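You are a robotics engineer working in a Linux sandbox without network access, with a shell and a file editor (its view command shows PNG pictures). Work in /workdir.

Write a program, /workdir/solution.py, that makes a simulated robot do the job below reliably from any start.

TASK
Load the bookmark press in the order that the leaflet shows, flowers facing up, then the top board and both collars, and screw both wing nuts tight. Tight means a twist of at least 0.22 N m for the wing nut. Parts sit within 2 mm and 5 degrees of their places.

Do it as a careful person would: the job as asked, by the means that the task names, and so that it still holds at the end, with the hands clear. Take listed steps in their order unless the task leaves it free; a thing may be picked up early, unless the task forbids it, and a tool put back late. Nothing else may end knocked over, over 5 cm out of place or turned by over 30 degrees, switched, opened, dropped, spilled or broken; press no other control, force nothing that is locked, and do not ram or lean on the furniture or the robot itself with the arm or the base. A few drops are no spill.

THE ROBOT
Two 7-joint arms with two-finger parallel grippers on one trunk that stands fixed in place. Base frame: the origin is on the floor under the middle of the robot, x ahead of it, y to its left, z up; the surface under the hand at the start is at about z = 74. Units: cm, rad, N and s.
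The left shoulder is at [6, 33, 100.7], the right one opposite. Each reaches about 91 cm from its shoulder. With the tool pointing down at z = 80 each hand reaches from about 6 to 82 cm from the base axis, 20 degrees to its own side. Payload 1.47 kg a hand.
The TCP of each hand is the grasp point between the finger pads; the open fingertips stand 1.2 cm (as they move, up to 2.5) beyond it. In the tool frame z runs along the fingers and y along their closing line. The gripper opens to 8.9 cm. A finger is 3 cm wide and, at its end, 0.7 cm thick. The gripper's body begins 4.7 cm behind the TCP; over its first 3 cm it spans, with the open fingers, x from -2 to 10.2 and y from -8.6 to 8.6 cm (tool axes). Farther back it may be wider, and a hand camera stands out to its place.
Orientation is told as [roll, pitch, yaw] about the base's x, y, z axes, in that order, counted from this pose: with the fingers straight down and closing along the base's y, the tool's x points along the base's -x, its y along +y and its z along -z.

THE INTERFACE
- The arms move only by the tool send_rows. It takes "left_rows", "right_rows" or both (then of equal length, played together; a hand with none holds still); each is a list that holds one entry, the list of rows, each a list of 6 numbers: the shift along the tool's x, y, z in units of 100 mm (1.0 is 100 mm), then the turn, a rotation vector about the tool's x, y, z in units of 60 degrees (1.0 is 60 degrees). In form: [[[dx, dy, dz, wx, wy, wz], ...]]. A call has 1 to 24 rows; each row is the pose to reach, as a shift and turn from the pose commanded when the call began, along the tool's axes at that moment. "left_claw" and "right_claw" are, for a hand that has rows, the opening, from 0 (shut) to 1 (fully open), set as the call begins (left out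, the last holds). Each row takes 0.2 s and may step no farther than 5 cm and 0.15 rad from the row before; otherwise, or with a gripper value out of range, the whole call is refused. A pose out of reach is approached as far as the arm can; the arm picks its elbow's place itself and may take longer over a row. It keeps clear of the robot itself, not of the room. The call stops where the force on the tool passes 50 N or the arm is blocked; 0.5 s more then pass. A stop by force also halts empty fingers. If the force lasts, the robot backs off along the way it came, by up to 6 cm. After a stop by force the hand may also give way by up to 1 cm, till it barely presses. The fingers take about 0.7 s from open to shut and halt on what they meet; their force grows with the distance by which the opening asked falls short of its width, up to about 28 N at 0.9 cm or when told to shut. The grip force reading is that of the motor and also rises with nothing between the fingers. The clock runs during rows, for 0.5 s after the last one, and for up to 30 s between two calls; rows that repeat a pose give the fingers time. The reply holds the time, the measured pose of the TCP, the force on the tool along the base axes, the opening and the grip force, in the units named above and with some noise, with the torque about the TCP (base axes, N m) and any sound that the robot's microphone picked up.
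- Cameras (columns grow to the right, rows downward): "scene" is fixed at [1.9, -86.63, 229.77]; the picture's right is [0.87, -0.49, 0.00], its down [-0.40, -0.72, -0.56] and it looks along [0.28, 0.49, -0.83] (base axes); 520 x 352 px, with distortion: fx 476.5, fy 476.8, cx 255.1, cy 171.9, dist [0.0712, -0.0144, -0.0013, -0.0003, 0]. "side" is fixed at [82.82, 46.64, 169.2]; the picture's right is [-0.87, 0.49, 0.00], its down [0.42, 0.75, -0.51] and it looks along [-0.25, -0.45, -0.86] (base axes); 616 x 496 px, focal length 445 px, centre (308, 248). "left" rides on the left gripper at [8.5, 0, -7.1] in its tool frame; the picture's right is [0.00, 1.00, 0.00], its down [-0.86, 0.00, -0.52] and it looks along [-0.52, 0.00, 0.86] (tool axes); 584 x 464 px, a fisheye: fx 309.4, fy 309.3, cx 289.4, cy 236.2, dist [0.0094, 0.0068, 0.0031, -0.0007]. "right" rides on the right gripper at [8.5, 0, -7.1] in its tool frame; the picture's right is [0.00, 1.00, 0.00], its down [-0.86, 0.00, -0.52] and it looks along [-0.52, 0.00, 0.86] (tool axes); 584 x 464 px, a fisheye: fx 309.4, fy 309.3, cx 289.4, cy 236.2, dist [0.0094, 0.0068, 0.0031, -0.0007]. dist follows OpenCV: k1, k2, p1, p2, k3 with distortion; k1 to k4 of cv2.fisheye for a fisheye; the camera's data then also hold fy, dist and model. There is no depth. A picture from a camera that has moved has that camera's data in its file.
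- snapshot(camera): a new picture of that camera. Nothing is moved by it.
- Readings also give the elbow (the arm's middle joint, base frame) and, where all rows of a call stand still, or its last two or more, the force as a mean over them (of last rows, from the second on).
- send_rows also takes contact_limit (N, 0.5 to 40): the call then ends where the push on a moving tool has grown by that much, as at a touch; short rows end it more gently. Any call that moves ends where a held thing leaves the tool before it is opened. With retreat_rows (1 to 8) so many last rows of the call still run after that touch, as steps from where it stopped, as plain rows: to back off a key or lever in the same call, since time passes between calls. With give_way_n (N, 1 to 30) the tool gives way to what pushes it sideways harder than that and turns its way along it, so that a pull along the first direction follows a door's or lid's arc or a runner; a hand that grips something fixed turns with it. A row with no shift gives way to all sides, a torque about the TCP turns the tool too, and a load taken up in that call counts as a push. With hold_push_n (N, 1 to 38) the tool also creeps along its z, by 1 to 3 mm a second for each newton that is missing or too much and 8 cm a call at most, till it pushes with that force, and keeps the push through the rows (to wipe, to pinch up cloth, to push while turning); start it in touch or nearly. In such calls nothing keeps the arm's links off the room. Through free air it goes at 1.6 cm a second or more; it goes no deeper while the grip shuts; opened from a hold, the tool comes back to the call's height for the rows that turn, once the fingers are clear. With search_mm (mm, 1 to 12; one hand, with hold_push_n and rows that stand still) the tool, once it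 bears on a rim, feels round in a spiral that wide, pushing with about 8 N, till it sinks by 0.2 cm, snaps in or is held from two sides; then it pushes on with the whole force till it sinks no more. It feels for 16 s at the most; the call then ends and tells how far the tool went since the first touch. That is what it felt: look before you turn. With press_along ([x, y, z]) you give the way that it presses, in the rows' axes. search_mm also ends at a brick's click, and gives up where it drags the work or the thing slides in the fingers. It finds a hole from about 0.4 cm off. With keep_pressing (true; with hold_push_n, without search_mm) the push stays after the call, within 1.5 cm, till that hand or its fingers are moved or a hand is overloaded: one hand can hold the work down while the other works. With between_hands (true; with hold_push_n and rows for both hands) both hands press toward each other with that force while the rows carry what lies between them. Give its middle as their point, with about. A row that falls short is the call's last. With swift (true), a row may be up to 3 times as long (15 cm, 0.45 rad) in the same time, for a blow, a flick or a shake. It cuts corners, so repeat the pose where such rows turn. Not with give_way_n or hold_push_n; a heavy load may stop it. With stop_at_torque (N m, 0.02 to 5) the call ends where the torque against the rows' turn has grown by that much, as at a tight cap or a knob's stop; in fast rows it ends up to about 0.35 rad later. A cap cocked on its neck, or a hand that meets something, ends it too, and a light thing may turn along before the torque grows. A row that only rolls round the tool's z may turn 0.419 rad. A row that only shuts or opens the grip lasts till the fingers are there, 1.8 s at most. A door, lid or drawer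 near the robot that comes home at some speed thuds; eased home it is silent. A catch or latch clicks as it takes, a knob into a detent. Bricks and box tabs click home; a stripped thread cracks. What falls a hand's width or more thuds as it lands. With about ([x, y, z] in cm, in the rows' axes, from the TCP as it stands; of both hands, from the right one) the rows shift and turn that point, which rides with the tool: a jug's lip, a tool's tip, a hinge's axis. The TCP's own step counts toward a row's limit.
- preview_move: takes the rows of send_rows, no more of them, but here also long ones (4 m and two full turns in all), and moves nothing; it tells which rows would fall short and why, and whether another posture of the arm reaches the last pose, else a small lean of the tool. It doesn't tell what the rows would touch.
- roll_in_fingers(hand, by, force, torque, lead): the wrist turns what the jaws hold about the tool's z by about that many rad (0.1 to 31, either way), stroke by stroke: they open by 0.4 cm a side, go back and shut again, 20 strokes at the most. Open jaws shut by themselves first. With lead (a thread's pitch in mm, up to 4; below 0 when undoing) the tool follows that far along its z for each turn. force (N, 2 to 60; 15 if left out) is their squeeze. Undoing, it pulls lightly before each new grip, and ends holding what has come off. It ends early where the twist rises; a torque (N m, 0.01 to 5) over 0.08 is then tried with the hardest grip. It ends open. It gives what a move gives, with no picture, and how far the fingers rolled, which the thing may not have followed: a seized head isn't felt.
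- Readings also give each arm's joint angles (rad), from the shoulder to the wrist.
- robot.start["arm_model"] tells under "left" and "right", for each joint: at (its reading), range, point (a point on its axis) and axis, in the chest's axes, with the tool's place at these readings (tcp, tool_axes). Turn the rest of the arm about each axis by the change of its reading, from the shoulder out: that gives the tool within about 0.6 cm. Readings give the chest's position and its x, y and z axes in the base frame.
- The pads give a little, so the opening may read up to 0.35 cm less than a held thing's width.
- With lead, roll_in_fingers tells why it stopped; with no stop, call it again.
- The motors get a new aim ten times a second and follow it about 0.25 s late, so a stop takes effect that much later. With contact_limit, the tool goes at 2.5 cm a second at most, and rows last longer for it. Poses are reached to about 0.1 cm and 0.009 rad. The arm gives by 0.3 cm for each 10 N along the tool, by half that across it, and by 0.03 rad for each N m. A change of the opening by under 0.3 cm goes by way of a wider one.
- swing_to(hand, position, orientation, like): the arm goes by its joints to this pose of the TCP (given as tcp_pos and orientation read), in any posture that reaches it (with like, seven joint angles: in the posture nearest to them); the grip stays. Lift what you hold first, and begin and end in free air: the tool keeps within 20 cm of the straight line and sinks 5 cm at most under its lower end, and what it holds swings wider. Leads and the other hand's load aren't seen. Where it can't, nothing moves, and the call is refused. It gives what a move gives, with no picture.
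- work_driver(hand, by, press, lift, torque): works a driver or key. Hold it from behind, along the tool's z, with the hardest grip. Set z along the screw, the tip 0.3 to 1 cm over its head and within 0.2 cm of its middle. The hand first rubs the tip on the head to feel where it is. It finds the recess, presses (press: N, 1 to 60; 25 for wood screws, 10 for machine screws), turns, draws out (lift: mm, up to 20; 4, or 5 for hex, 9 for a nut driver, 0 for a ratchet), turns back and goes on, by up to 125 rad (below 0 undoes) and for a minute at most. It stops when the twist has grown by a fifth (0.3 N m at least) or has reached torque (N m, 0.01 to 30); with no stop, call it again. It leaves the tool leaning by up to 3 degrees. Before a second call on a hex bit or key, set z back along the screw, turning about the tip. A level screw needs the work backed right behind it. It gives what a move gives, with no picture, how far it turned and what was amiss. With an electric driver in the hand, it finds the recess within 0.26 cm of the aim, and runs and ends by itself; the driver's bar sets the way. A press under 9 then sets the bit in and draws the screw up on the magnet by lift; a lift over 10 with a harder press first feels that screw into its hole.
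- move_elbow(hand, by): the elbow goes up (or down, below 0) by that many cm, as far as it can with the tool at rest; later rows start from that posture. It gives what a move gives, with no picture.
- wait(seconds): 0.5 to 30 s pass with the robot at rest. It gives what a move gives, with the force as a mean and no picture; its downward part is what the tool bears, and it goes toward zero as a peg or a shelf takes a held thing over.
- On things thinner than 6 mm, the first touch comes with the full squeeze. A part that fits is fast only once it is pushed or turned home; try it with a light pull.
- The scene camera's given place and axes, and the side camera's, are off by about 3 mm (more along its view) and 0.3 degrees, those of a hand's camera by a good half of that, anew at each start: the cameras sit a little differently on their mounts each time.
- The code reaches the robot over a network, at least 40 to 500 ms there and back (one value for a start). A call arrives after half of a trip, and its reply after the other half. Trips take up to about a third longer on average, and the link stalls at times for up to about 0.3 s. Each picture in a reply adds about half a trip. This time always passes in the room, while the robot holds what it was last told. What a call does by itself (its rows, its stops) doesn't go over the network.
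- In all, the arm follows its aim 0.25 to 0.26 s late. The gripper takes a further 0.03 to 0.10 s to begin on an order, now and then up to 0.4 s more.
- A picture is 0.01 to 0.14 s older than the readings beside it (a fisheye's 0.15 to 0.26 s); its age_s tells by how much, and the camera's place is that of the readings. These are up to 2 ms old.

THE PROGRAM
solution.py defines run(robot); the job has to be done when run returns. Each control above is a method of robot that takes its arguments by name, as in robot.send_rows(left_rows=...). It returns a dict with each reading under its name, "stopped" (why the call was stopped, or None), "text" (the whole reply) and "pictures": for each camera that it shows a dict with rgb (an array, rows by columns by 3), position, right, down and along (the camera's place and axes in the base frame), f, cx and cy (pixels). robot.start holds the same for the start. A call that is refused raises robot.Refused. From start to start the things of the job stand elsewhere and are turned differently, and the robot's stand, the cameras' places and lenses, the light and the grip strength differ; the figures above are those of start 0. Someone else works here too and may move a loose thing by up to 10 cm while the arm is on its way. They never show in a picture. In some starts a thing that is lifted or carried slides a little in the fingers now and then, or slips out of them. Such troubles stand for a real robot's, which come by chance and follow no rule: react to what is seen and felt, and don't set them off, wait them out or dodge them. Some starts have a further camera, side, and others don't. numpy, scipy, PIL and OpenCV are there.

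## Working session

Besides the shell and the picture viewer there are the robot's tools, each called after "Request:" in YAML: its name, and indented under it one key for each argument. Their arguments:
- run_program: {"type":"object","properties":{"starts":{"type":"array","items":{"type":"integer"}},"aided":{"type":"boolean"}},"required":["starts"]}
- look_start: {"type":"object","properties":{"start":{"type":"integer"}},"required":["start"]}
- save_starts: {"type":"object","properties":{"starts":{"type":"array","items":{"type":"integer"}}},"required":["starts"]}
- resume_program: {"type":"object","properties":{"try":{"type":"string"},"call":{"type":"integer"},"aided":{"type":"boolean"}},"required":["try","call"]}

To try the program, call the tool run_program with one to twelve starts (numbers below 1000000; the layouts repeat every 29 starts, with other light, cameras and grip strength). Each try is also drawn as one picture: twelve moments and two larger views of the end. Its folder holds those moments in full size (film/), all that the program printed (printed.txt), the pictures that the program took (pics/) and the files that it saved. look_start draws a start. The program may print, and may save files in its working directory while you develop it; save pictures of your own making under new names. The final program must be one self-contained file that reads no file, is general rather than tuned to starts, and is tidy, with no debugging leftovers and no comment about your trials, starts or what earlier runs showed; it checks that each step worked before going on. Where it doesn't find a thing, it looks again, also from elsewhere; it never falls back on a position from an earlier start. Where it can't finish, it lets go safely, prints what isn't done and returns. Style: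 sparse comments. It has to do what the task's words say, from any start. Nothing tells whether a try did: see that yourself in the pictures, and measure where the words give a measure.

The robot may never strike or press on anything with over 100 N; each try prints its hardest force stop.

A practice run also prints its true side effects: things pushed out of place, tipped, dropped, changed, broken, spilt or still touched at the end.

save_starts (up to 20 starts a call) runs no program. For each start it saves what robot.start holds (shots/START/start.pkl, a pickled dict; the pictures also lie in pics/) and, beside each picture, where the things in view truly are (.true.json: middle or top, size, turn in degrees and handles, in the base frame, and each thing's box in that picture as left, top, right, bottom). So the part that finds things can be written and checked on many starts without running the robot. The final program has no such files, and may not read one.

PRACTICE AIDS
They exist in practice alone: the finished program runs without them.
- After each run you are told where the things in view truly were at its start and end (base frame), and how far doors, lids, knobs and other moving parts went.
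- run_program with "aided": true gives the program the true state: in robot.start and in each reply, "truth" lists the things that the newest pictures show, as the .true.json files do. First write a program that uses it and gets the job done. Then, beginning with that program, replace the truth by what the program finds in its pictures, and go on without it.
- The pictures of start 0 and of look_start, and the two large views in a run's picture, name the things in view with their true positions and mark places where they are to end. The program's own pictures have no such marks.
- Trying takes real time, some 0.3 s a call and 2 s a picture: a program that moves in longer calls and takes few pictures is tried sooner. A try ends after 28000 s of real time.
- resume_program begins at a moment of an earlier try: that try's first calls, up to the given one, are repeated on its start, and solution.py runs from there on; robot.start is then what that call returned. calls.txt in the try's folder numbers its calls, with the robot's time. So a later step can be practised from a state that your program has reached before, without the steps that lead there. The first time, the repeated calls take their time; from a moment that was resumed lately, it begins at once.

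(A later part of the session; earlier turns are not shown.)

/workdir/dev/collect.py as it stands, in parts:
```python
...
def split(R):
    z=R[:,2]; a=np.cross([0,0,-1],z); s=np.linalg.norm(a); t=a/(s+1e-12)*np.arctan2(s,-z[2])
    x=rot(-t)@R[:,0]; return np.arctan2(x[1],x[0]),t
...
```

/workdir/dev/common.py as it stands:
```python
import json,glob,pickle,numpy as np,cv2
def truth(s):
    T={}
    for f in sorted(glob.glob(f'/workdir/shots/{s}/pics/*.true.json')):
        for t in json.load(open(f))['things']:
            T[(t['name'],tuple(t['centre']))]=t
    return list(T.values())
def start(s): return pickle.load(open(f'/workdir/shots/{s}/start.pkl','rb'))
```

Request:
run_program:
  starts: [400,401,402,403,404,405,406,407,408,409,410,411]

```text
start 400: the program ran to its end; ended at 1219 s after 573 calls; force stops 0; side effects: none; picture: runs/023_start400/film.png
truly, at the start (base frame, cm): press base middle [46.1, 0.5, 77.6], turned -173.0 degrees; felt pad middle [64.4, 26.2, 75.4], turned -82.0 degrees; pink blotter middle [54.9, -29.9, 75.3], turned -86.0 degrees; corrugated card middle [48.1, 23.8, 75.4], turned -82.0 degrees; white blotter middle [56.2, 25.0, 75.3], turned -82.0 degrees; corrugated card middle [63.0, -29.3, 75.4], turned -86.0 degrees; blue blotter middle [46.7, -30.5, 75.3], turned -86.0 degrees; felt pad middle [71.2, -28.7, 75.4], turned -86.0 degrees; top board middle [82.3, 25.1, 74.9], turned -178.0 degrees; brass collar middle [69.9, 3.8, 74.5], turned 46.0 degrees; brass collar middle [54.4, -16.3, 74.5], turned 173.0 degrees; wing nut middle [61.0, -12.1, 75.0], turned -109.0 degrees; wing nut middle [42.8, -8.2, 75.0], turned 156.0 degrees; layer rest middle [60.3, 25.6, 74.6], turned -82.0 degrees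; layer rest middle [58.9, -29.6, 74.6], turned -86.0 degrees
truly, at the end (base frame, cm): press base middle [48.0, 0.3, 77.6], turned 178.0 degrees; felt pad middle [48.1, 0.3, 78.0], turned -2.0 degrees; pink blotter middle [48.1, 0.4, 76.2], turned -2.0 degrees; corrugated card middle [48.1, 0.4, 77.3], turned -2.0 degrees; white blotter middle [48.1, 0.4, 76.9], turned -2.0 degrees; corrugated card middle [48.1, 0.4, 76.6], turned -1.0 degrees; blue blotter middle [48.1, 0.3, 77.6], turned -2.0 degrees; felt pad middle [48.1, 0.4, 75.8], turned -2.0 degrees; top board middle [48.1, 0.3, 78.9], turned 178.0 degrees; brass collar middle [56.8, 0.1, 80.0], turned 25.0 degrees; brass collar middle [39.3, 0.6, 80.0], turned 163.0 degrees; wing nut middle [56.8, 0.1, 81.5], turned -148.0 degrees; wing nut middle [39.2, 0.5, 81.5], turned -140.0 degrees

start 401: the program ran to its end; ended at 1022 s after 514 calls; force stops 0; side effects: none; picture: runs/023_start401/film.png
truly, at the start (base frame, cm): press base middle [51.0, 2.6, 77.6], turned 180.0 degrees; felt pad middle [66.6, 21.9, 75.4], turned -96.0 degrees; pink blotter middle [51.5, -38.9, 75.3], turned -77.0 degrees; corrugated card middle [50.3, 23.8, 75.4], turned -96.0 degrees; white blotter middle [58.4, 22.9, 75.3], turned -96.0 degrees; corrugated card middle [59.5, -37.0, 75.4], turned -77.0 degrees; blue blotter middle [43.5, -40.7, 75.3], turned -77.0 degrees; felt pad middle [67.5, -35.2, 75.4], turned -77.0 degrees; top board middle [74.7, 21.0, 75.8], turned -96.0 degrees; brass collar middle [68.3, -1.4, 74.5], turned -36.0 degrees; brass collar middle [62.2, -7.9, 74.5], turned 72.0 degrees; wing nut middle [57.1, -7.1, 75.0], turned -152.0 degrees; wing nut middle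 [49.1, -16.4, 75.0], turned -115.0 degrees; layer rest middle [55.5, -37.9, 74.6], turned -77.0 degrees; layer rest middle [62.5, 22.4, 74.6], turned -96.0 degrees
truly, at the end (base frame, cm): press base middle [50.0, 1.7, 77.6], turned 180.0 degrees; felt pad middle [50.0, 1.7, 78.0], turned 0.0 degrees; pink blotter middle [50.0, 1.7, 76.2], turned 0.0 degrees; corrugated card middle [50.0, 1.6, 77.3], turned 0.0 degrees; white blotter middle [50.0, 1.6, 76.9], turned 0.0 degrees; corrugated card middle [49.9, 1.6, 76.6], turned 0.0 degrees; blue blotter middle [50.0, 1.6, 77.6], turned 0.0 degrees; felt pad middle [49.9, 1.7, 75.8], turned 0.0 degrees; top board middle [50.0, 1.7, 78.9], turned 0.0 degrees; brass collar middle [58.7, 1.6, 80.0], turned -35.0 degrees; brass collar middle [41.2, 1.7, 80.0], turned 63.0 degrees; wing nut middle [41.2, 1.7, 81.5], turned -120.0 degrees; wing nut middle [58.8, 1.6, 81.5], turned -133.0 degrees; layer rest middle [55.5, -37.9, 74.6], turned -77.0 degrees

start 402: the program ran to its end; ended at 1244 s after 514 calls; force stops 0; side effects: none; picture: runs/023_start402/film.png
truly, at the start (base frame, cm): press base middle [58.6, -1.6, 77.6], turned -95.0 degrees; felt pad middle [61.8, 22.5, 75.4], turned -107.0 degrees; pink blotter middle [56.7, -34.1, 75.3], turned -98.0 degrees; corrugated card middle [46.1, 27.4, 75.4], turned -107.0 degrees; white blotter middle [54.0, 25.0, 75.3], turned -107.0 degrees; corrugated card middle [64.8, -35.2, 75.4], turned -98.0 degrees; blue blotter middle [48.6, -32.9, 75.3], turned -98.0 degrees; felt pad middle [73.0, -36.4, 75.4], turned -98.0 degrees; top board middle [69.6, 20.1, 75.8], turned -107.0 degrees; brass collar middle [41.8, 2.0, 74.5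], turned 112.0 degrees; brass collar middle [65.5, -19.0, 74.5], turned 12.0 degrees; wing nut middle [71.2, -8.4, 75.0], turned 33.0 degrees; wing nut middle [44.2, -6.4, 75.0], turned 96.0 degrees; layer rest middle [60.8, -34.7, 74.6], turned -98.0 degrees; layer rest middle [57.9, 23.7, 74.6], turned -107.0 degrees
truly, at the end (base frame, cm): press base middle [59.2, -4.4, 77.6], turned -102.0 degrees; felt pad middle [59.1, -4.3, 78.0], turned 78.0 degrees; pink blotter middle [59.1, -4.4, 76.2], turned -102.0 degrees; corrugated card middle [59.1, -4.4, 77.3], turned 78.0 degrees; white blotter middle [59.2, -4.3, 76.9], turned 78.0 degrees; corrugated card middle [59.1, -4.3, 76.6], turned -102.0 degrees; blue blotter middle [59.1, -4.3, 77.6], turned -102.0 degrees; felt pad middle [59.2, -4.3, 75.8], turned -102.0 degrees; top board middle [59.1, -4.4, 78.9], turned 78.0 degrees; brass collar middle [61.0, 4.3, 80.0], turned 125.0 degrees; brass collar middle [57.5, -12.9, 80.0], turned 14.0 degrees; wing nut middle [57.4, -13.0, 81.5], turned 25.0 degrees; wing nut middle [60.9, 4.2, 81.5], turned 26.0 degrees

start 403: the program ran to its end; ended at 1140 s after 582 calls; force stops 0; side effects: none; picture: runs/023_start403/film.png
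truly, at the start (base frame, cm): press base middle [54.4, 18.6, 77.6], turned 179.0 degrees; felt pad middle [69.2, 38.6, 75.4], turned -98.0 degrees; pink blotter middle [51.5, -4.2, 75.3], turned -105.0 degrees; corrugated card middle [52.9, 40.9, 75.4], turned -98.0 degrees; white blotter middle [61.0, 39.8, 75.3], turned -98.0 degrees; corrugated card middle [59.4, -6.4, 75.4], turned -105.0 degrees; blue blotter middle [43.6, -2.0, 75.3], turned -105.0 degrees; felt pad middle [67.3, -8.6, 75.4], turned -105.0 degrees; top board middle [86.2, 32.0, 74.6], turned 46.0 degrees; brass collar middle [74.3, 21.0, 74.5], turned 47.0 degrees; brass collar middle [61.5, 25.5, 74.5], turned -139.0 degrees; wing nut middle [80.2, 3.8, 75.0], turned 150.0 degrees; wing nut middle [63.7, 12.5, 75.0], turned -167.0 degrees; layer rest middle [55.4, -5.3, 74.6], turned -105.0 degrees; layer rest middle [65.1, 39.2, 74.6], turned -98.0 degrees
truly, at the end (base frame, cm): press base middle [54.2, 18.9, 77.6], turned 177.0 degrees; felt pad middle [54.2, 19.0, 78.0], turned 177.0 degrees; pink blotter middle [54.1, 19.0, 76.2], turned 177.0 degrees; corrugated card middle [54.1, 19.0, 77.3], turned 177.0 degrees; white blotter middle [54.1, 18.9, 76.9], turned 177.0 degrees; corrugated card middle [54.1, 19.0, 76.6], turned 177.0 degrees; blue blotter middle [54.1, 19.0, 77.6], turned -3.0 degrees; felt pad middle [54.1, 18.9, 75.8], turned 177.0 degrees; top board middle [54.2, 19.0, 78.9], turned -3.0 degrees; brass collar middle [63.0, 18.5, 80.0], turned 50.0 degrees; brass collar middle [45.4, 19.3, 80.0], turned 156.0 degrees; wing nut middle [45.4, 19.3, 81.5], turned 166.0 degrees; wing nut middle [63.0, 18.5, 81.5], turned 167.0 degrees

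start 404: the program ran to its end; ended at 720 s after 214 calls; force stops 0; side effects: none; picture: runs/023_start404/film.png
truly, at the start (base frame, cm): press base middle [60.5, 1.3, 77.6], turned 83.0 degrees; felt pad middle [58.6, 33.2, 75.4], turned -85.0 degrees; pink blotter middle [46.1, -29.1, 75.3], turned -106.0 degrees; corrugated card middle [42.3, 31.6, 75.4], turned -85.0 degrees; white blotter middle [50.5, 32.4, 75.3], turned -85.0 degrees; corrugated card middle [53.9, -31.4, 75.4], turned -106.0 degrees; blue blotter middle [38.2, -26.8, 75.3], turned -106.0 degrees; felt pad middle [61.8, -33.6, 75.4], turned -106.0 degrees; top board middle [66.8, 34.0, 75.8], turned -85.0 degrees; brass collar middle [39.1, -7.2, 74.5], turned 129.0 degrees; brass collar middle [55.7, 18.9, 74.5], turned 167.0 degrees; wing nut middle [47.2, 0.5, 75.0], turned 141.0 degrees; wing nut middle [73.0, -10.3, 75.0], turned 173.0 degrees; layer rest middle [50.0, -30.2, 74.6], turned -106.0 degrees; layer rest middle [54.6, 32.8, 74.6], turned -85.0 degrees
truly, at the end (base frame, cm): press base middle [60.7, 1.3, 77.6], turned 83.0 degrees; felt pad middle [58.6, 33.2, 75.4], turned -85.0 degrees; pink blotter middle [60.7, 1.4, 76.2], turned -97.0 degrees; corrugated card middle [42.3, 31.6, 75.4], turned -85.0 degrees; white blotter middle [56.5, 3.7, 75.6], turned -97.0 degrees; corrugated card middle [60.8, 1.2, 76.6], turned -97.0 degrees; blue blotter middle [38.2, -26.8, 75.3], turned -106.0 degrees; felt pad middle [60.7, 1.4, 75.8], turned -97.0 degrees; top board middle [66.8, 34.0, 75.8], turned -85.0 degrees; brass collar middle [39.1, -7.2, 74.5], turned 129.0 degrees; brass collar middle [55.7, 18.9, 74.5], turned 167.0 degrees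; wing nut middle [47.2, 0.5, 75.0], turned 141.0 degrees; wing nut middle [73.0, -10.3, 75.0], turned 173.0 degrees; layer rest middle [50.0, -30.2, 74.6], turned -106.0 degrees; layer rest middle [54.6, 32.8, 74.6], turned -85.0 degrees
Not done: white, card, blue, felt, board, collar, collar, nut, nut (the white lies where no grip gets it)

start 405: the program ran to its end; ended at 1500 s after 667 calls; force stops 0; side effects: none; picture: runs/023_start405/film.png
truly, at the start (base frame, cm): press base middle [61.3, 3.3, 77.6], turned -71.0 degrees; felt pad middle [63.9, 32.4, 75.4], turned -76.0 degrees; pink blotter middle [58.1, -29.9, 75.3], turned -87.0 degrees; corrugated card middle [48.0, 28.4, 75.4], turned -76.0 degrees; white blotter middle [55.9, 30.4, 75.3], turned -76.0 degrees; corrugated card middle [66.3, -29.5, 75.4], turned -87.0 degrees; blue blotter middle [49.9, -30.3, 75.3], turned -87.0 degrees; felt pad middle [74.5, -29.1, 75.4], turned -87.0 degrees; top board middle [83.1, 36.6, 74.6], turned 112.0 degrees; brass collar middle [42.8, 2.5, 74.5], turned 173.0 degrees; brass collar middle [50.2, -6.2, 74.5], turned -80.0 degrees; wing nut middle [78.1, -14.7, 75.0], turned 126.0 degrees; wing nut middle [47.9, -0.4, 75.0], turned -118.0 degrees; layer rest middle [59.9, 31.4, 74.6], turned -76.0 degrees; layer rest middle [62.2, -29.7, 74.6], turned -87.0 degrees
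truly, at the end (base frame, cm): press base middle [61.3, 0.0, 77.6], turned -76.0 degrees; felt pad middle [61.2, -0.1, 78.0], turned -77.0 degrees; pink blotter middle [61.4, 0.0, 76.2], turned -76.0 degrees; corrugated card middle [61.4, 0.0, 77.3], turned -77.0 degrees; white blotter middle [61.4, 0.2, 76.9], turned -76.0 degrees; corrugated card middle [61.3, -0.1, 76.6], turned -76.0 degrees; blue blotter middle [61.2, 0.0, 77.6], turned -77.0 degrees; felt pad middle [61.3, -0.1, 75.8], turned -76.0 degrees; top board middle [61.3, -0.1, 78.9], turned 104.0 degrees; brass collar middle [63.4, -8.6, 80.0], turned -177.0 degrees; brass collar middle [59.2, 8.6, 80.0], turned -61.0 degrees; wing nut middle [63.4, -8.5, 81.5], turned -160.0 degrees; wing nut middle [59.3, 8.6, 81.5], turned -19.0 degrees

start 406: the program ran to its end; ended at 1056 s after 533 calls; force stops 0; side effects: none; picture: runs/023_start406/film.png
truly, at the start (base frame, cm): press base middle [45.9, 0.6, 77.6], turned -161.0 degrees; felt pad middle [66.6, 26.7, 75.4], turned -99.0 degrees; pink blotter middle [51.1, -30.3, 75.3], turned -81.0 degrees; corrugated card middle [50.4, 29.4, 75.4], turned -99.0 degrees; white blotter middle [58.5, 28.1, 75.3], turned -99.0 degrees; corrugated card middle [59.2, -29.0, 75.4], turned -81.0 degrees; blue blotter middle [43.0, -31.6, 75.3], turned -81.0 degrees; felt pad middle [67.3, -27.6, 75.4], turned -81.0 degrees; top board middle [74.7, 25.4, 75.8], turned -99.0 degrees; brass collar middle [88.3, 27.1, 74.5], turned -155.0 degrees; brass collar middle [60.9, -2.5, 74.5], turned 4.0 degrees; wing nut middle [77.2, 3.5, 75.0], turned 58.0 degrees; wing nut middle [71.4, 8.8, 75.0], turned -34.0 degrees; layer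 rest middle [62.5, 27.4, 74.6], turned -99.0 degrees; layer rest middle [55.1, -29.6, 74.6], turned -81.0 degrees
truly, at the end (base frame, cm): press base middle [45.7, -0.1, 77.6], turned -166.0 degrees; felt pad middle [45.6, -0.2, 78.0], turned -166.0 degrees; pink blotter middle [45.8, -0.2, 76.2], turned 13.0 degrees; corrugated card middle [45.8, -0.1, 77.3], turned -167.0 degrees; white blotter middle [45.8, -0.1, 76.9], turned -167.0 degrees; corrugated card middle [45.7, -0.2, 76.6], turned 13.0 degrees; blue blotter middle [45.7, -0.2, 77.6], turned 13.0 degrees; felt pad middle [45.8, -0.2, 75.8], turned 14.0 degrees; top board middle [45.7, -0.2, 78.9], turned -166.0 degrees; brass collar middle [54.3, 2.0, 80.0], turned 165.0 degrees; brass collar middle [37.2, -2.3, 80.0], turned -21.0 degrees; wing nut middle [54.3, 2.0, 81.5], turned -27.0 degrees; wing nut middle [37.2, -2.2, 81.5], turned -47.0 degrees; layer rest middle [55.1, -29.6, 74.6], turned -81.0 degrees

start 407: the program ran to its end; ended at 1105 s after 543 calls; force stops 0; side effects: none; picture: runs/023_start407/film.png
truly, at the start (base frame, cm): press base middle [62.5, 11.7, 77.6], turned 9.0 degrees; felt pad middle [58.8, 36.0, 75.4], turned -82.0 degrees; pink blotter middle [51.0, -22.0, 75.3], turned -91.0 degrees; corrugated card middle [42.6, 33.7, 75.4], turned -82.0 degrees; white blotter middle [50.7, 34.9, 75.3], turned -82.0 degrees; corrugated card middle [59.2, -22.1, 75.4], turned -91.0 degrees; blue blotter middle [42.8, -21.9, 75.3], turned -91.0 degrees; felt pad middle [67.4, -22.2, 75.4], turned -91.0 degrees; top board middle [70.3, 43.9, 75.8], turned 61.0 degrees; brass collar middle [39.8, -5.0, 74.5], turned -176.0 degrees; brass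 collar middle [43.6, 7.7, 74.5], turned -95.0 degrees; wing nut middle [39.3, 4.2, 75.0], turned 97.0 degrees; wing nut middle [63.2, -0.8, 75.0], turned -119.0 degrees; layer rest middle [55.1, -22.0, 74.6], turned -91.0 degrees; layer rest middle [54.8, 35.4, 74.6], turned -82.0 degrees
truly, at the end (base frame, cm): press base middle [61.2, 11.8, 77.6], turned 3.0 degrees; felt pad middle [61.2, 11.8, 78.0], turned 3.0 degrees; pink blotter middle [61.3, 11.9, 76.2], turned -177.0 degrees; corrugated card middle [61.2, 11.8, 76.6], turned 3.0 degrees; white blotter middle [61.4, 11.8, 76.9], turned 3.0 degrees; corrugated card middle [61.4, 11.8, 77.3], turned -177.0 degrees; blue blotter middle [61.4, 11.9, 77.6], turned -177.0 degrees; felt pad middle [61.3, 11.7, 75.8], turned -177.0 degrees; top board middle [61.2, 11.8, 78.9], turned 3.0 degrees; brass collar middle [52.5, 11.3, 80.0], turned -165.0 degrees; brass collar middle [70.1, 12.3, 80.0], turned -91.0 degrees; wing nut middle [70.0, 12.3, 81.5], turned 176.0 degrees; wing nut middle [52.4, 11.4, 81.5], turned -14.0 degrees; layer rest middle [54.8, 35.4, 74.6], turned -82.0 degrees

start 408: the program ran to its end; ended at 1198 s after 579 calls; force stops 0; side effects: none; picture: runs/023_start408/film.png
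truly, at the start (base frame, cm): press base middle [64.1, -2.7, 77.6], turned -107.0 degrees; felt pad middle [64.8, 24.2, 75.4], turned -87.0 degrees; pink blotter middle [59.8, -31.7, 75.3], turned -82.0 degrees; corrugated card middle [48.5, 23.4, 75.4], turned -87.0 degrees; white blotter middle [56.6, 23.8, 75.3], turned -87.0 degrees; corrugated card middle [67.9, -30.5, 75.4], turned -82.0 degrees; blue blotter middle [51.7, -32.8, 75.3], turned -82.0 degrees; felt pad middle [76.0, -29.4, 75.4], turned -82.0 degrees; top board middle [73.0, 24.7, 75.8], turned -87.0 degrees; brass collar middle [48.8, 7.0, 74.5], turned 128.0 degrees; brass collar middle [48.2, -12.3, 74.5], turned -104.0 degrees; wing nut middle [79.9, -8.2, 75.0], turned 11.0 degrees; wing nut middle [46.5, -1.9, 75.0], turned 33.0 degrees; layer rest middle [60.7, 24.0, 74.6], turned -87.0 degrees; layer rest middle [63.9, -31.1, 74.6], turned -82.0 degrees
truly, at the end (base frame, cm): press base middle [64.4, -4.1, 77.6], turned -108.0 degrees; felt pad middle [64.3, -4.0, 78.0], turned -108.0 degrees; pink blotter middle [64.4, -4.1, 76.2], turned 72.0 degrees; corrugated card middle [64.4, -4.1, 77.3], turned -108.0 degrees; white blotter middle [64.5, -4.1, 76.9], turned -108.0 degrees; corrugated card middle [64.5, -4.1, 76.6], turned 72.0 degrees; blue blotter middle [64.4, -4.0, 77.6], turned 72.0 degrees; felt pad middle [64.4, -4.0, 75.8], turned 73.0 degrees; top board middle [64.5, -4.1, 78.9], turned -108.0 degrees; brass collar middle [67.1, 4.3, 80.0], turned 133.0 degrees; brass collar middle [61.8, -12.4, 80.0], turned -105.0 degrees; wing nut middle [61.7, -12.4, 81.5], turned -154.0 degrees; wing nut middle [67.1, 4.3, 81.5], turned -18.0 degrees

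start 409: the program ran to its end; ended at 1216 s after 532 calls; force stops 0; side effects: none; picture: runs/023_start409/film.png
truly, at the start (base frame, cm): press base middle [37.5, 16.4, 77.6], turned 162.0 degrees; felt pad middle [55.2, 38.7, 75.4], turned -111.0 degrees; pink blotter middle [48.1, -10.5, 75.3], turned -80.0 degrees; corrugated card middle [39.8, 44.6, 75.4], turned -111.0 degrees; white blotter middle [47.5, 41.7, 75.3], turned -111.0 degrees; corrugated card middle [56.2, -9.2, 75.4], turned -80.0 degrees; blue blotter middle [40.1, -11.9, 75.3], turned -80.0 degrees; felt pad middle [64.3, -7.8, 75.4], turned -80.0 degrees; top board middle [62.8, 35.8, 75.8], turned -111.0 degrees; brass collar middle [65.1, 13.4, 74.5], turned 87.0 degrees; brass collar middle [62.1, 9.3, 74.5], turned -58.0 degrees; wing nut middle [70.1, 10.8, 75.0], turned 47.0 degrees; wing nut middle [72.4, -5.4, 75.0], turned 82.0 degrees; layer rest middle [52.2, -9.8, 74.6], turned -80.0 degrees; layer rest middle [51.3, 40.2, 74.6], turned -111.0 degrees
truly, at the end (base frame, cm): press base middle [36.6, 16.2, 77.6], turned 159.0 degrees; felt pad middle [36.5, 16.2, 78.0], turned 159.0 degrees; pink blotter middle [36.5, 16.3, 76.2], turned 159.0 degrees; corrugated card middle [36.5, 16.2, 77.3], turned 159.0 degrees; white blotter middle [36.5, 16.3, 76.9], turned 159.0 degrees; corrugated card middle [36.5, 16.3, 76.6], turned 159.0 degrees; blue blotter middle [36.6, 16.3, 77.6], turned -21.0 degrees; felt pad middle [36.5, 16.3, 75.8], turned 159.0 degrees; top board middle [36.5, 16.2, 78.9], turned 159.0 degrees; brass collar middle [44.7, 13.1, 80.0], turned 73.0 degrees; brass collar middle [28.4, 19.3, 80.0], turned -58.0 degrees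; wing nut middle [28.3, 19.3, 81.5], turned -18.0 degrees; wing nut middle [44.8, 13.2, 81.5], turned 159.0 degrees; layer rest middle [51.3, 40.2, 74.6], turned -111.0 degrees

start 410: the program ran to its end; ended at 1087 s after 582 calls; force stops 0; side effects: none; picture: runs/023_start410/film.png
truly, at the start (base frame, cm): press base middle [45.7, 11.3, 77.6], turned 179.0 degrees; felt pad middle [59.4, 37.1, 75.4], turned -90.0 degrees; pink blotter middle [46.3, -20.9, 75.3], turned -104.0 degrees; corrugated card middle [43.0, 37.0, 75.4], turned -90.0 degrees; white blotter middle [51.2, 37.1, 75.3], turned -90.0 degrees; corrugated card middle [54.3, -22.9, 75.4], turned -104.0 degrees; blue blotter middle [38.4, -18.9, 75.3], turned -104.0 degrees; felt pad middle [62.3, -24.9, 75.4], turned -104.0 degrees; top board middle [67.6, 37.1, 75.8], turned -90.0 degrees; brass collar middle [77.8, 27.6, 74.5], turned 76.0 degrees; brass collar middle [62.3, 2.7, 74.5], turned 87.0 degrees; wing nut middle [75.6, 8.6, 75.0], turned -165.0 degrees; wing nut middle [71.5, 2.9, 75.0], turned 103.0 degrees; layer rest middle [55.3, 37.1, 74.6], turned -90.0 degrees; layer rest middle [50.3, -21.9, 74.6], turned -104.0 degrees
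truly, at the end (base frame, cm): press base middle [45.9, 12.3, 77.6], turned 166.0 degrees; felt pad middle [45.8, 12.2, 78.0], turned 166.0 degrees; pink blotter middle [46.0, 12.1, 76.2], turned 166.0 degrees; corrugated card middle [45.9, 12.2, 76.6], turned 166.0 degrees; white blotter middle [46.0, 12.3, 76.9], turned 166.0 degrees; corrugated card middle [45.9, 12.2, 77.3], turned 166.0 degrees; blue blotter middle [45.9, 12.2, 77.6], turned 166.0 degrees; felt pad middle [46.0, 12.2, 75.8], turned 166.0 degrees; top board middle [45.8, 12.2, 78.9], turned 166.0 degrees; brass collar middle [54.4, 10.3, 80.0], turned 33.0 degrees; brass collar middle [37.4, 14.3, 80.0], turned 64.0 degrees; wing nut middle [54.4, 10.2, 81.5], turned 174.0 degrees; wing nut middle [37.3, 14.4, 81.5], turned 152.0 degrees; layer rest middle [55.3, 37.1, 74.6], turned -90.0 degrees; layer rest middle [50.3, -21.9, 74.6], turned -104.0 degrees

start 411: the program ran to its end; ended at 1191 s after 600 calls; force stops 0; side effects: none; picture: runs/023_start411/film.png
truly, at the start (base frame, cm): press base middle [45.4, -8.1, 77.6], turned -67.0 degrees; felt pad middle [65.4, 17.4, 75.4], turned -94.0 degrees; pink blotter middle [58.5, -39.2, 75.3], turned -96.0 degrees; corrugated card middle [49.1, 18.6, 75.4], turned -94.0 degrees; white blotter middle [57.2, 18.0, 75.3], turned -94.0 degrees; corrugated card middle [66.6, -40.1, 75.4], turned -96.0 degrees; blue blotter middle [50.3, -38.3, 75.3], turned -96.0 degrees; felt pad middle [74.8, -41.0, 75.4], turned -96.0 degrees; top board middle [88.1, 21.3, 74.6], turned 29.0 degrees; brass collar middle [67.6, -17.2, 74.5], turned 20.0 degrees; brass collar middle [60.2, -11.6, 74.5], turned -163.0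 degrees; wing nut middle [73.2, -8.6, 75.0], turned 6.0 degrees; wing nut middle [78.6, -25.3, 75.0], turned -154.0 degrees; layer rest middle [62.5, -39.7, 74.6], turned -96.0 degrees; layer rest middle [61.3, 17.7, 74.6], turned -94.0 degrees
truly, at the end (base frame, cm): press base middle [44.9, -9.0, 77.6], turned -71.0 degrees; felt pad middle [44.9, -8.9, 78.0], turned -71.0 degrees; pink blotter middle [44.7, -8.9, 76.2], turned -71.0 degrees; corrugated card middle [44.7, -8.9, 76.6], turned -71.0 degrees; white blotter middle [44.8, -9.0, 76.9], turned -71.0 degrees; corrugated card middle [44.7, -8.9, 77.3], turned 109.0 degrees; blue blotter middle [45.0, -8.9, 77.6], turned 109.0 degrees; felt pad middle [44.8, -8.9, 75.8], turned 109.0 degrees; top board middle [44.9, -8.9, 78.9], turned 109.0 degrees; brass collar middle [42.1, -0.6, 80.0], turned 60.0 degrees; brass collar middle [47.8, -17.2, 80.0], turned -176.0 degrees; wing nut middle [47.7, -17.3, 81.5], turned 23.0 degrees; wing nut middle [42.0, -0.6, 81.5], turned -117.0 degrees
```

View /workdir/runs/023_start404/film.png

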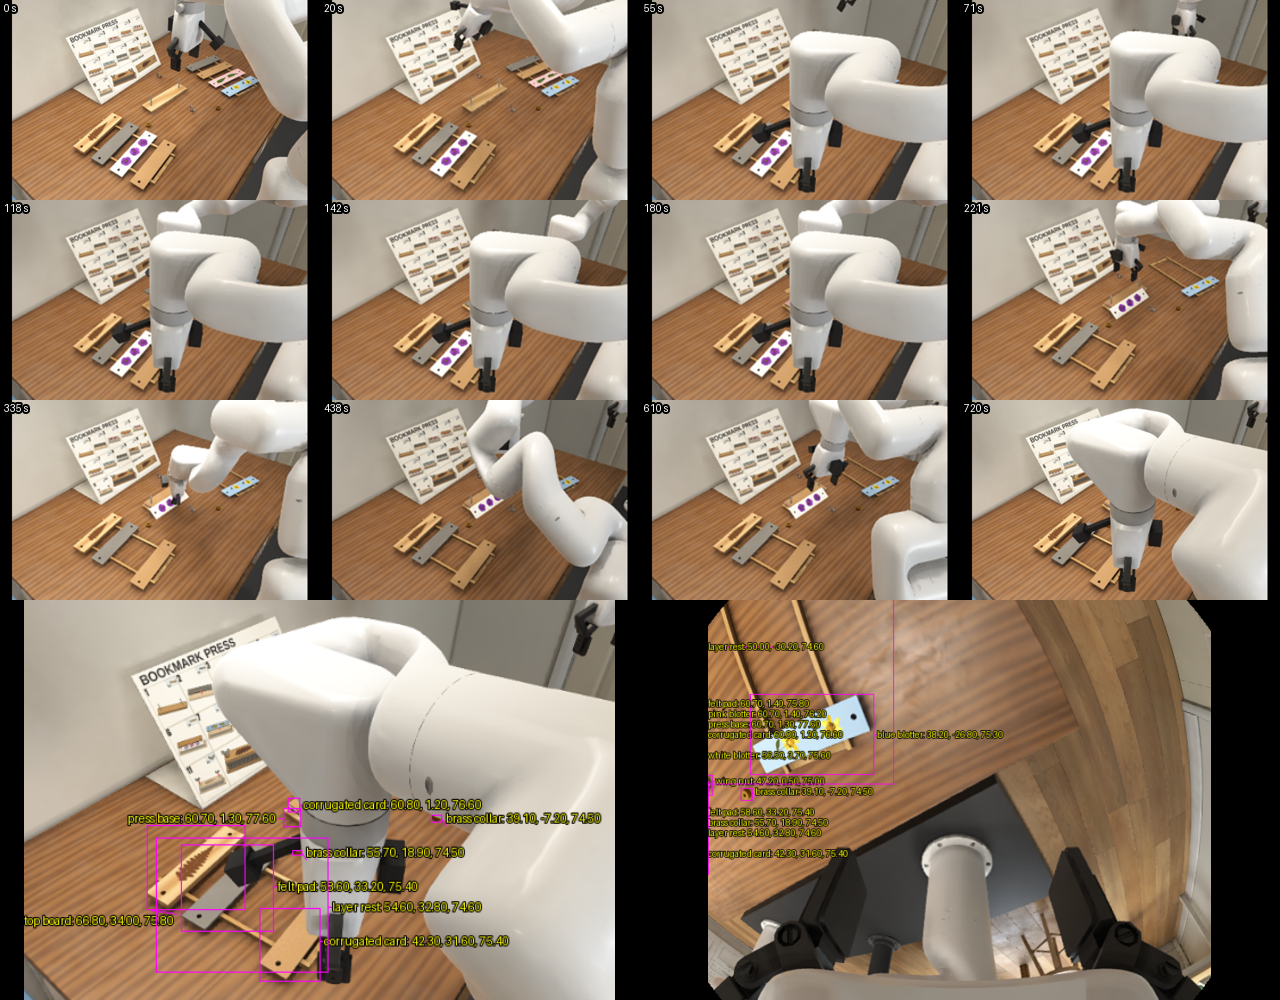

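```bash
cd /workdir; ls runs/023_start404 runs/023_start404/pics | head -120; sed -n 85,220p runs/023_start404/calls.txt | cut -c1-170
```

```text
runs/023_start404:
calls.txt
film
film.png
pics
printed.txt
solution.py

runs/023_start404/pics:
000_left.json
000_left.png
000_right.json
000_right.png
000_scene.json
000_scene.png
000_side.json
000_side.png
005_left.json
005_left.png
008_left.json
008_left.png
011_left.json
011_left.png
013_left.json
013_left.png
016_left.json
016_left.png
019_left.json
019_left.png
021_left.json
021_left.png
025_right.json
025_right.png
028_right.json
028_right.png
031_right.json
031_right.png
034_right.json
034_right.png
037_right.json
037_right.png
039_right.json
039_right.png
042_right.json
042_right.png
045_right.json
045_right.png
052_right.json
052_right.png
055_right.json
055_right.png
057_right.json
057_right.png
062_right.json
062_right.png
065_right.json
065_right.png
072_right.json
072_right.png
075_right.json
075_right.png
077_right.json
077_right.png
082_right.json
082_right.png
084_right.json
084_right.png
091_right.json
091_right.png
094_right.json
094_right.png
096_right.json
096_right.png
100_right.json
100_right.png
104_left.json
104_left.png
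111_left.json
111_left.png
115_left.json
115_left.png
118_left.json
118_left.png
120_left.json
120_left.png
122_left.json
122_left.png
124_left.json
124_left.png
127_left.json
127_left.png
129_left.json
129_left.png
139_left.json
139_left.png
141_left.json
141_left.png
144_left.json
144_left.png
147_left.json
147_left.png
149_left.json
149_left.png
158_left.json
158_left.png
160_left.json
160_left.png
169_left.json
169_left.png
171_left.json
171_left.png
176_left.json
176_left.png
180_left.json
180_left.png
183_left.json
183_left.png
195_right.json
195_right.png
197_right.json
85 208.1 s send_rows
86 209.5 s send_rows
87 211.9 s send_rows
88 212.0 s snapshot
89 215.6 s send_rows
90 216.7 s wait
91 218.8 s send_rows
92 218.9 s snapshot
93 221.0 s send_rows
94 221.1 s snapshot
95 224.9 s send_rows
96 225.0 s snapshot
97 227.7 s send_rows
98 227.8 s snapshot
99 232.3 s send_rows
100 232.4 s snapshot
101 267.7 s send_rows
102 267.8 s snapshot
103 270.1 s send_rows
104 270.2 s snapshot
105 272.5 s send_rows
106 274.9 s send_rows
107 277.5 s send_rows
108 279.3 s send_rows
109 284.5 s send_rows
110 287.3 s send_rows
111 289.6 s move_elbow
112 294.1 s send_rows
113 294.2 s snapshot
114 296.9 s send_rows
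115 297.0 s snapshot
116 301.6 s send_rows
117 301.7 s snapshot
118 335.3 s send_rows
119 335.4 s snapshot
120 337.8 s send_rows
121 337.9 s snapshot
122 340.3 s send_rows
123 343.0 s send_rows
124 344.6 s send_rows
125 346.4 s send_rows
126 349.5 s send_rows
127 351.7 s send_rows
128 386.5 s send_rows
129 386.6 s snapshot
130 389.0 s send_rows
131 389.1 s snapshot
132 391.4 s send_rows
133 393.6 s send_rows
134 396.2 s send_rows
135 398.2 s send_rows
136 403.4 s send_rows
137 406.2 s send_rows
138 410.7 s send_rows
139 410.8 s snapshot
140 413.6 s send_rows
141 413.7 s snapshot
142 417.1 s send_rows
143 417.9 s send_rows
144 418.8 s move_elbow
145 419.7 s send_rows
146 419.8 s snapshot
147 438.2 s move_elbow
148 442.2 s send_rows
149 442.3 s snapshot
150 443.9 s move_elbow
151 446.2 s send_rows
152 446.3 s snapshot
153 448.6 s send_rows
154 480.0 s send_rows
155 481.1 s send_rows
156 482.2 s move_elbow
157 483.0 s send_rows
158 518.4 s send_rows
159 520.0 s send_rows
160 525.6 s send_rows
161 527.2 s send_rows
162 527.3 s snapshot
163 529.7 s send_rows
164 529.8 s snapshot
165 532.1 s send_rows
166 534.8 s send_rows
167 536.4 s send_rows
168 538.2 s send_rows
169 540.9 s send_rows
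170 543.1 s send_rows
171 578.5 s send_rows
172 580.2 s send_rows
173 581.6 s move_elbow
174 586.6 s send_rows
175 586.7 s snapshot
176 589.0 s send_rows
177 589.1 s snapshot
178 591.4 s send_rows
179 593.7 s send_rows
180 596.3 s send_rows
181 597.9 s send_rows
182 603.0 s send_rows
183 605.9 s send_rows
184 607.0 s move_elbow
185 610.0 s send_rows
186 612.0 s send_rows
187 612.9 s move_elbow
188 613.7 s send_rows
189 613.8 s snapshot
190 615.4 s send_rows
191 617.4 s send_rows
192 618.3 s move_elbow
193 619.6 s send_rows
194 619.7 s snapshot
195 621.6 s send_rows
196 623.6 s send_rows
197 624.6 s move_elbow
198 625.4 s send_rows
199 625.5 s snapshot
200 661.0 s send_rows
201 662.0 s send_rows
202 662.2 s snapshot
203 664.6 s send_rows
204 664.7 s snapshot
205 667.0 s send_rows
206 669.9 s send_rows
207 671.5 s send_rows
208 673.3 s send_rows
209 675.7 s send_rows
210 679.0 s send_rows
211 681.1 s send_rows
212 712.7 s send_rows
213 714.8 s send_rows
214 719.5 s send_rows
```

```bash
cd /workdir; ls runs/023_start404/pics | grep png | tail -32 | tr '\n' ' '; cat dev/plan.py; cat dev/mont.py; cat dev/looks.py; cat runs/023_start404/pics/100_right.json; cat runs/023_start404/printed.txt
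```

```text
096_right.png 100_right.png 104_left.png 111_left.png 115_left.png 118_left.png 120_left.png 122_left.png 124_left.png 127_left.png 129_left.png 139_left.png 141_left.png 144_left.png 147_left.png 149_left.png 158_left.png 160_left.png 169_left.png 171_left.png 176_left.png 180_left.png 183_left.png 195_right.png 197_right.png 209_left.png 211_left.png 224_left.png 229_left.png 234_left.png 238_left.png 240_left.png import sys; sys.path.insert(0,'/workdir/dev')
from data import *
from common import truth, start
import types,time,itertools
S.debug=lambda *a:None
def world(s):
    tr=truth(s); rb=types.SimpleNamespace(start=start(s)); job=Job(rb)
    T=things(tr); job.base=[t for t in T if t.kind=='base'][0]; job.loose=[t for t in T if t.kind!='base']
    for t in job.loose: t.score=2
    job.rests=[Thing('rest',level(*t['centre'][:2],74,np.radians(t['yaw']))) for t in tr if t['name']=='layer rest']
    L=[t for t in tr if t['name']=='leaflet']
    job.leaflet=level(L[0]['centre'][0]-9.65,L[0]['centre'][1],74) if L else None
    job.active=job.arms[0]
    return job
if __name__=='__main__':
  for s in (map(int,sys.argv[1:]) if sys.argv[1:] else range(29)):
    job=world(s); t0=time.time(); out=[]
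    studs=[job.base.pose.at([e*STUD_X,0,STUD_TOP+4.2]) for e in (-1,1)]
    sp=[max(a.spare_reach(p,pointing_down(p,0).R) for a in job.arms) for p in studs]
    for kind in ORDER+('collar','collar','nut','nut'):
        parts=[t for t in job.loose if t.kind==kind]
        if not parts: out.append(kind+':unseen')
        else:
            pl=[(job.straight_way(t),t) for t in parts]; ok=[p for p in pl if p[0]]
            if ok:
                (a,g),t=ok[0]
                if g.cost>0: out.append('%s:c%.1f'%(kind,g.cost))
            else:
                pl=[(next(job.takes(t,False),None),t) for t in parts]; ok=[p for p in pl if p[0]]; t=parts[0]
                if not ok: out.append(kind+':NOGRIP')
                else:
                    (a,g),t=ok[0]; a.held=Thing(kind,g.pose.inv()); T=t.pose*g.pose
                    a.reply=dict(a.reply); a.reply[a.side+'_tcp_pos']=T.p; a.reply[a.side+'_orientation']=Rotation.from_matrix(T.R@np.diag([-1.,1,-1])).as_euler('xyz'); a.reply[a.side+'_opening']=g.width
                    job.loose.remove(t); p=next((q for q in itertools.islice(job.free_places(a),300) if job.straight_way(Thing(kind,q))),None); job.loose.append(t); a.held=None
                    out.append('%s:re(c%.1f sk%.1f %s)'%(kind,g.cost,g.skew,'ok' if p else 'NOPLACE'))
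            job.loose.remove(t)
        if kind in ('collar','nut'):
            e=min(job.on_stud,key=lambda e:len(job.on_stud[e])); job.on_stud[e].append(kind)
        else: job.layers.append(kind)
    print(s,'%.0fs'%(time.time()-t0),job.base.pose.p[:2],'%.0f'%np.degrees(job.base.pose.yaw),'stud spare',np.round(sp,1),'L' if job.leaflet else '-',' '.join(out),flush=True)
"""mont.py run out callA callB ... [crop=x0,y0,x1,y1] [k=2] [cols=3]: montage of the pictures taken at these calls"""
import sys,glob,pickle,cv2,numpy as np
run=glob.glob(f'/workdir/runs/{sys.argv[1]}*')[0]; o=dict(a.split('=') for a in sys.argv[3:] if '=' in a); calls=[int(a) for a in sys.argv[3:] if '=' not in a]
L=pickle.load(open(run+'/looks.pkl','rb')); P=sorted(glob.glob(run+'/pics/*.png')); P=P[len(P)-len(L):]
ims=[]
for c in calls:
    i=int(np.argmin([abs(l[0]-c) for l in L])); im=cv2.imread(P[i])
    if 'crop' in o: x0,y0,x1,y1=map(int,o['crop'].split(',')); im=im[y0:y1,x0:x1]
    k=float(o.get('k',1)); im=cv2.resize(im,None,fx=k,fy=k,interpolation=cv2.INTER_CUBIC); cv2.putText(im,str(L[i][0]),(4,16),0,.55,(0,0,255),2); ims.append(im)
n=int(o.get('cols',3))
while len(ims)%n: ims.append(0*ims[0])
cv2.imwrite(f'/workdir/view/{sys.argv[2]}.png',np.vstack([np.hstack(ims[i:i+n]) for i in range(0,len(ims),n)]))
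import sys; sys.path.insert(0,'/workdir/dev')
from data import *
import json,os
def looks(run):
    run=glob.glob(f'/workdir/runs/{run}*')[0]
    L=pickle.load(open(run+'/looks.pkl','rb')); P=sorted(glob.glob(run+'/pics/*.png')); P=P[len(P)-len(L):]
    final={l[1]:l[5] for l in L}
    def get(c,fix=None):
        i=int(np.argmin([abs(l[0]-c) for l in L])); l=L[i]; j=json.load(open(P[i][:-4]+'.json'))
        j['rgb']=cv2.imread(P[i])[...,::-1]
        v=View(j,final[l[1]].copy() if fix is None else fix,Pose(l[2],l[3]),l[4]); v.call=l[0]; v.opening=l[4]; return v
    get.calls=[l[0] for l in L]; get.dir=run
    return get
def crop(v,ths,centre,half=45,k=5,load=0):
    im=draw(v,ths,k,load); c=((v.pixel(centre)+.5)*k).astype(int); h=half*k
    im=cv2.copyMakeBorder(im,h,h,h,h,cv2.BORDER_CONSTANT); c=np.clip(c,0,[im.shape[1]-2*h,im.shape[0]-2*h]); im=im[c[1]:c[1]+2*h,c[0]:c[0]+2*h].copy()
    cv2.putText(im,str(getattr(v,'call','')),(4,16),0,.55,(0,0,255),2); return im
def sheet(ims,n=4,name='a'):
    ims=list(ims)
    while len(ims)%n: ims.append(0*ims[0])
    cv2.imwrite(f'/workdir/view/{name}.png',np.vstack([np.hstack(ims[i:i+n]) for i in range(0,len(ims),n)]))
{"position": [61.31, 9.64, 92.88], "right": [0.9941, -0.1085, 0.0002], "down": [-0.0929, -0.8503, 0.518], "along": [-0.056, -0.515, -0.8554], "f": 309.4, "cx": 289.4, "cy": 236.2, "fy": 309.3, "dist": [0.0094, 0.0068, 0.0031, -0.0007], "model": "fisheye", "age_s": 0.161}Not done: white, card, blue, felt, board, collar, collar, nut, nut (the white lies where no grip gets it)
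```

```bash
cd /workdir; cat > dev/pm.py <<'E'
import sys,glob,cv2,numpy as np
run=glob.glob(f'/workdir/runs/{sys.argv[1]}*')[0]; o=dict(a.split('=') for a in sys.argv[3:] if '=' in a); ids=[int(a) for a in sys.argv[3:] if '=' not in a]
ims=[]
for c in ids:
    im=cv2.imread(glob.glob(f'{run}/pics/{c:03d}_*.png')[0]); k=float(o.get('k',1)); im=cv2.resize(im,None,fx=k,fy=k,interpolation=cv2.INTER_AREA); cv2.putText(im,str(c),(4,16),0,.55,(0,0,255),2); ims.append(im)
n=int(o.get('cols',3))
while len(ims)%n: ims.append(0*ims[0])
cv2.imwrite(f'/workdir/view/{sys.argv[2]}.png',np.vstack([np.hstack(ims[i:i+n]) for i in range(0,len(ims),n)]))
E
python dev/pm.py 023_start404 a 115 118 120 127 129 139 147 149 158 160 169 180 195 211 224 240 cols=4 k=0.75
```

```text
(no output)
```

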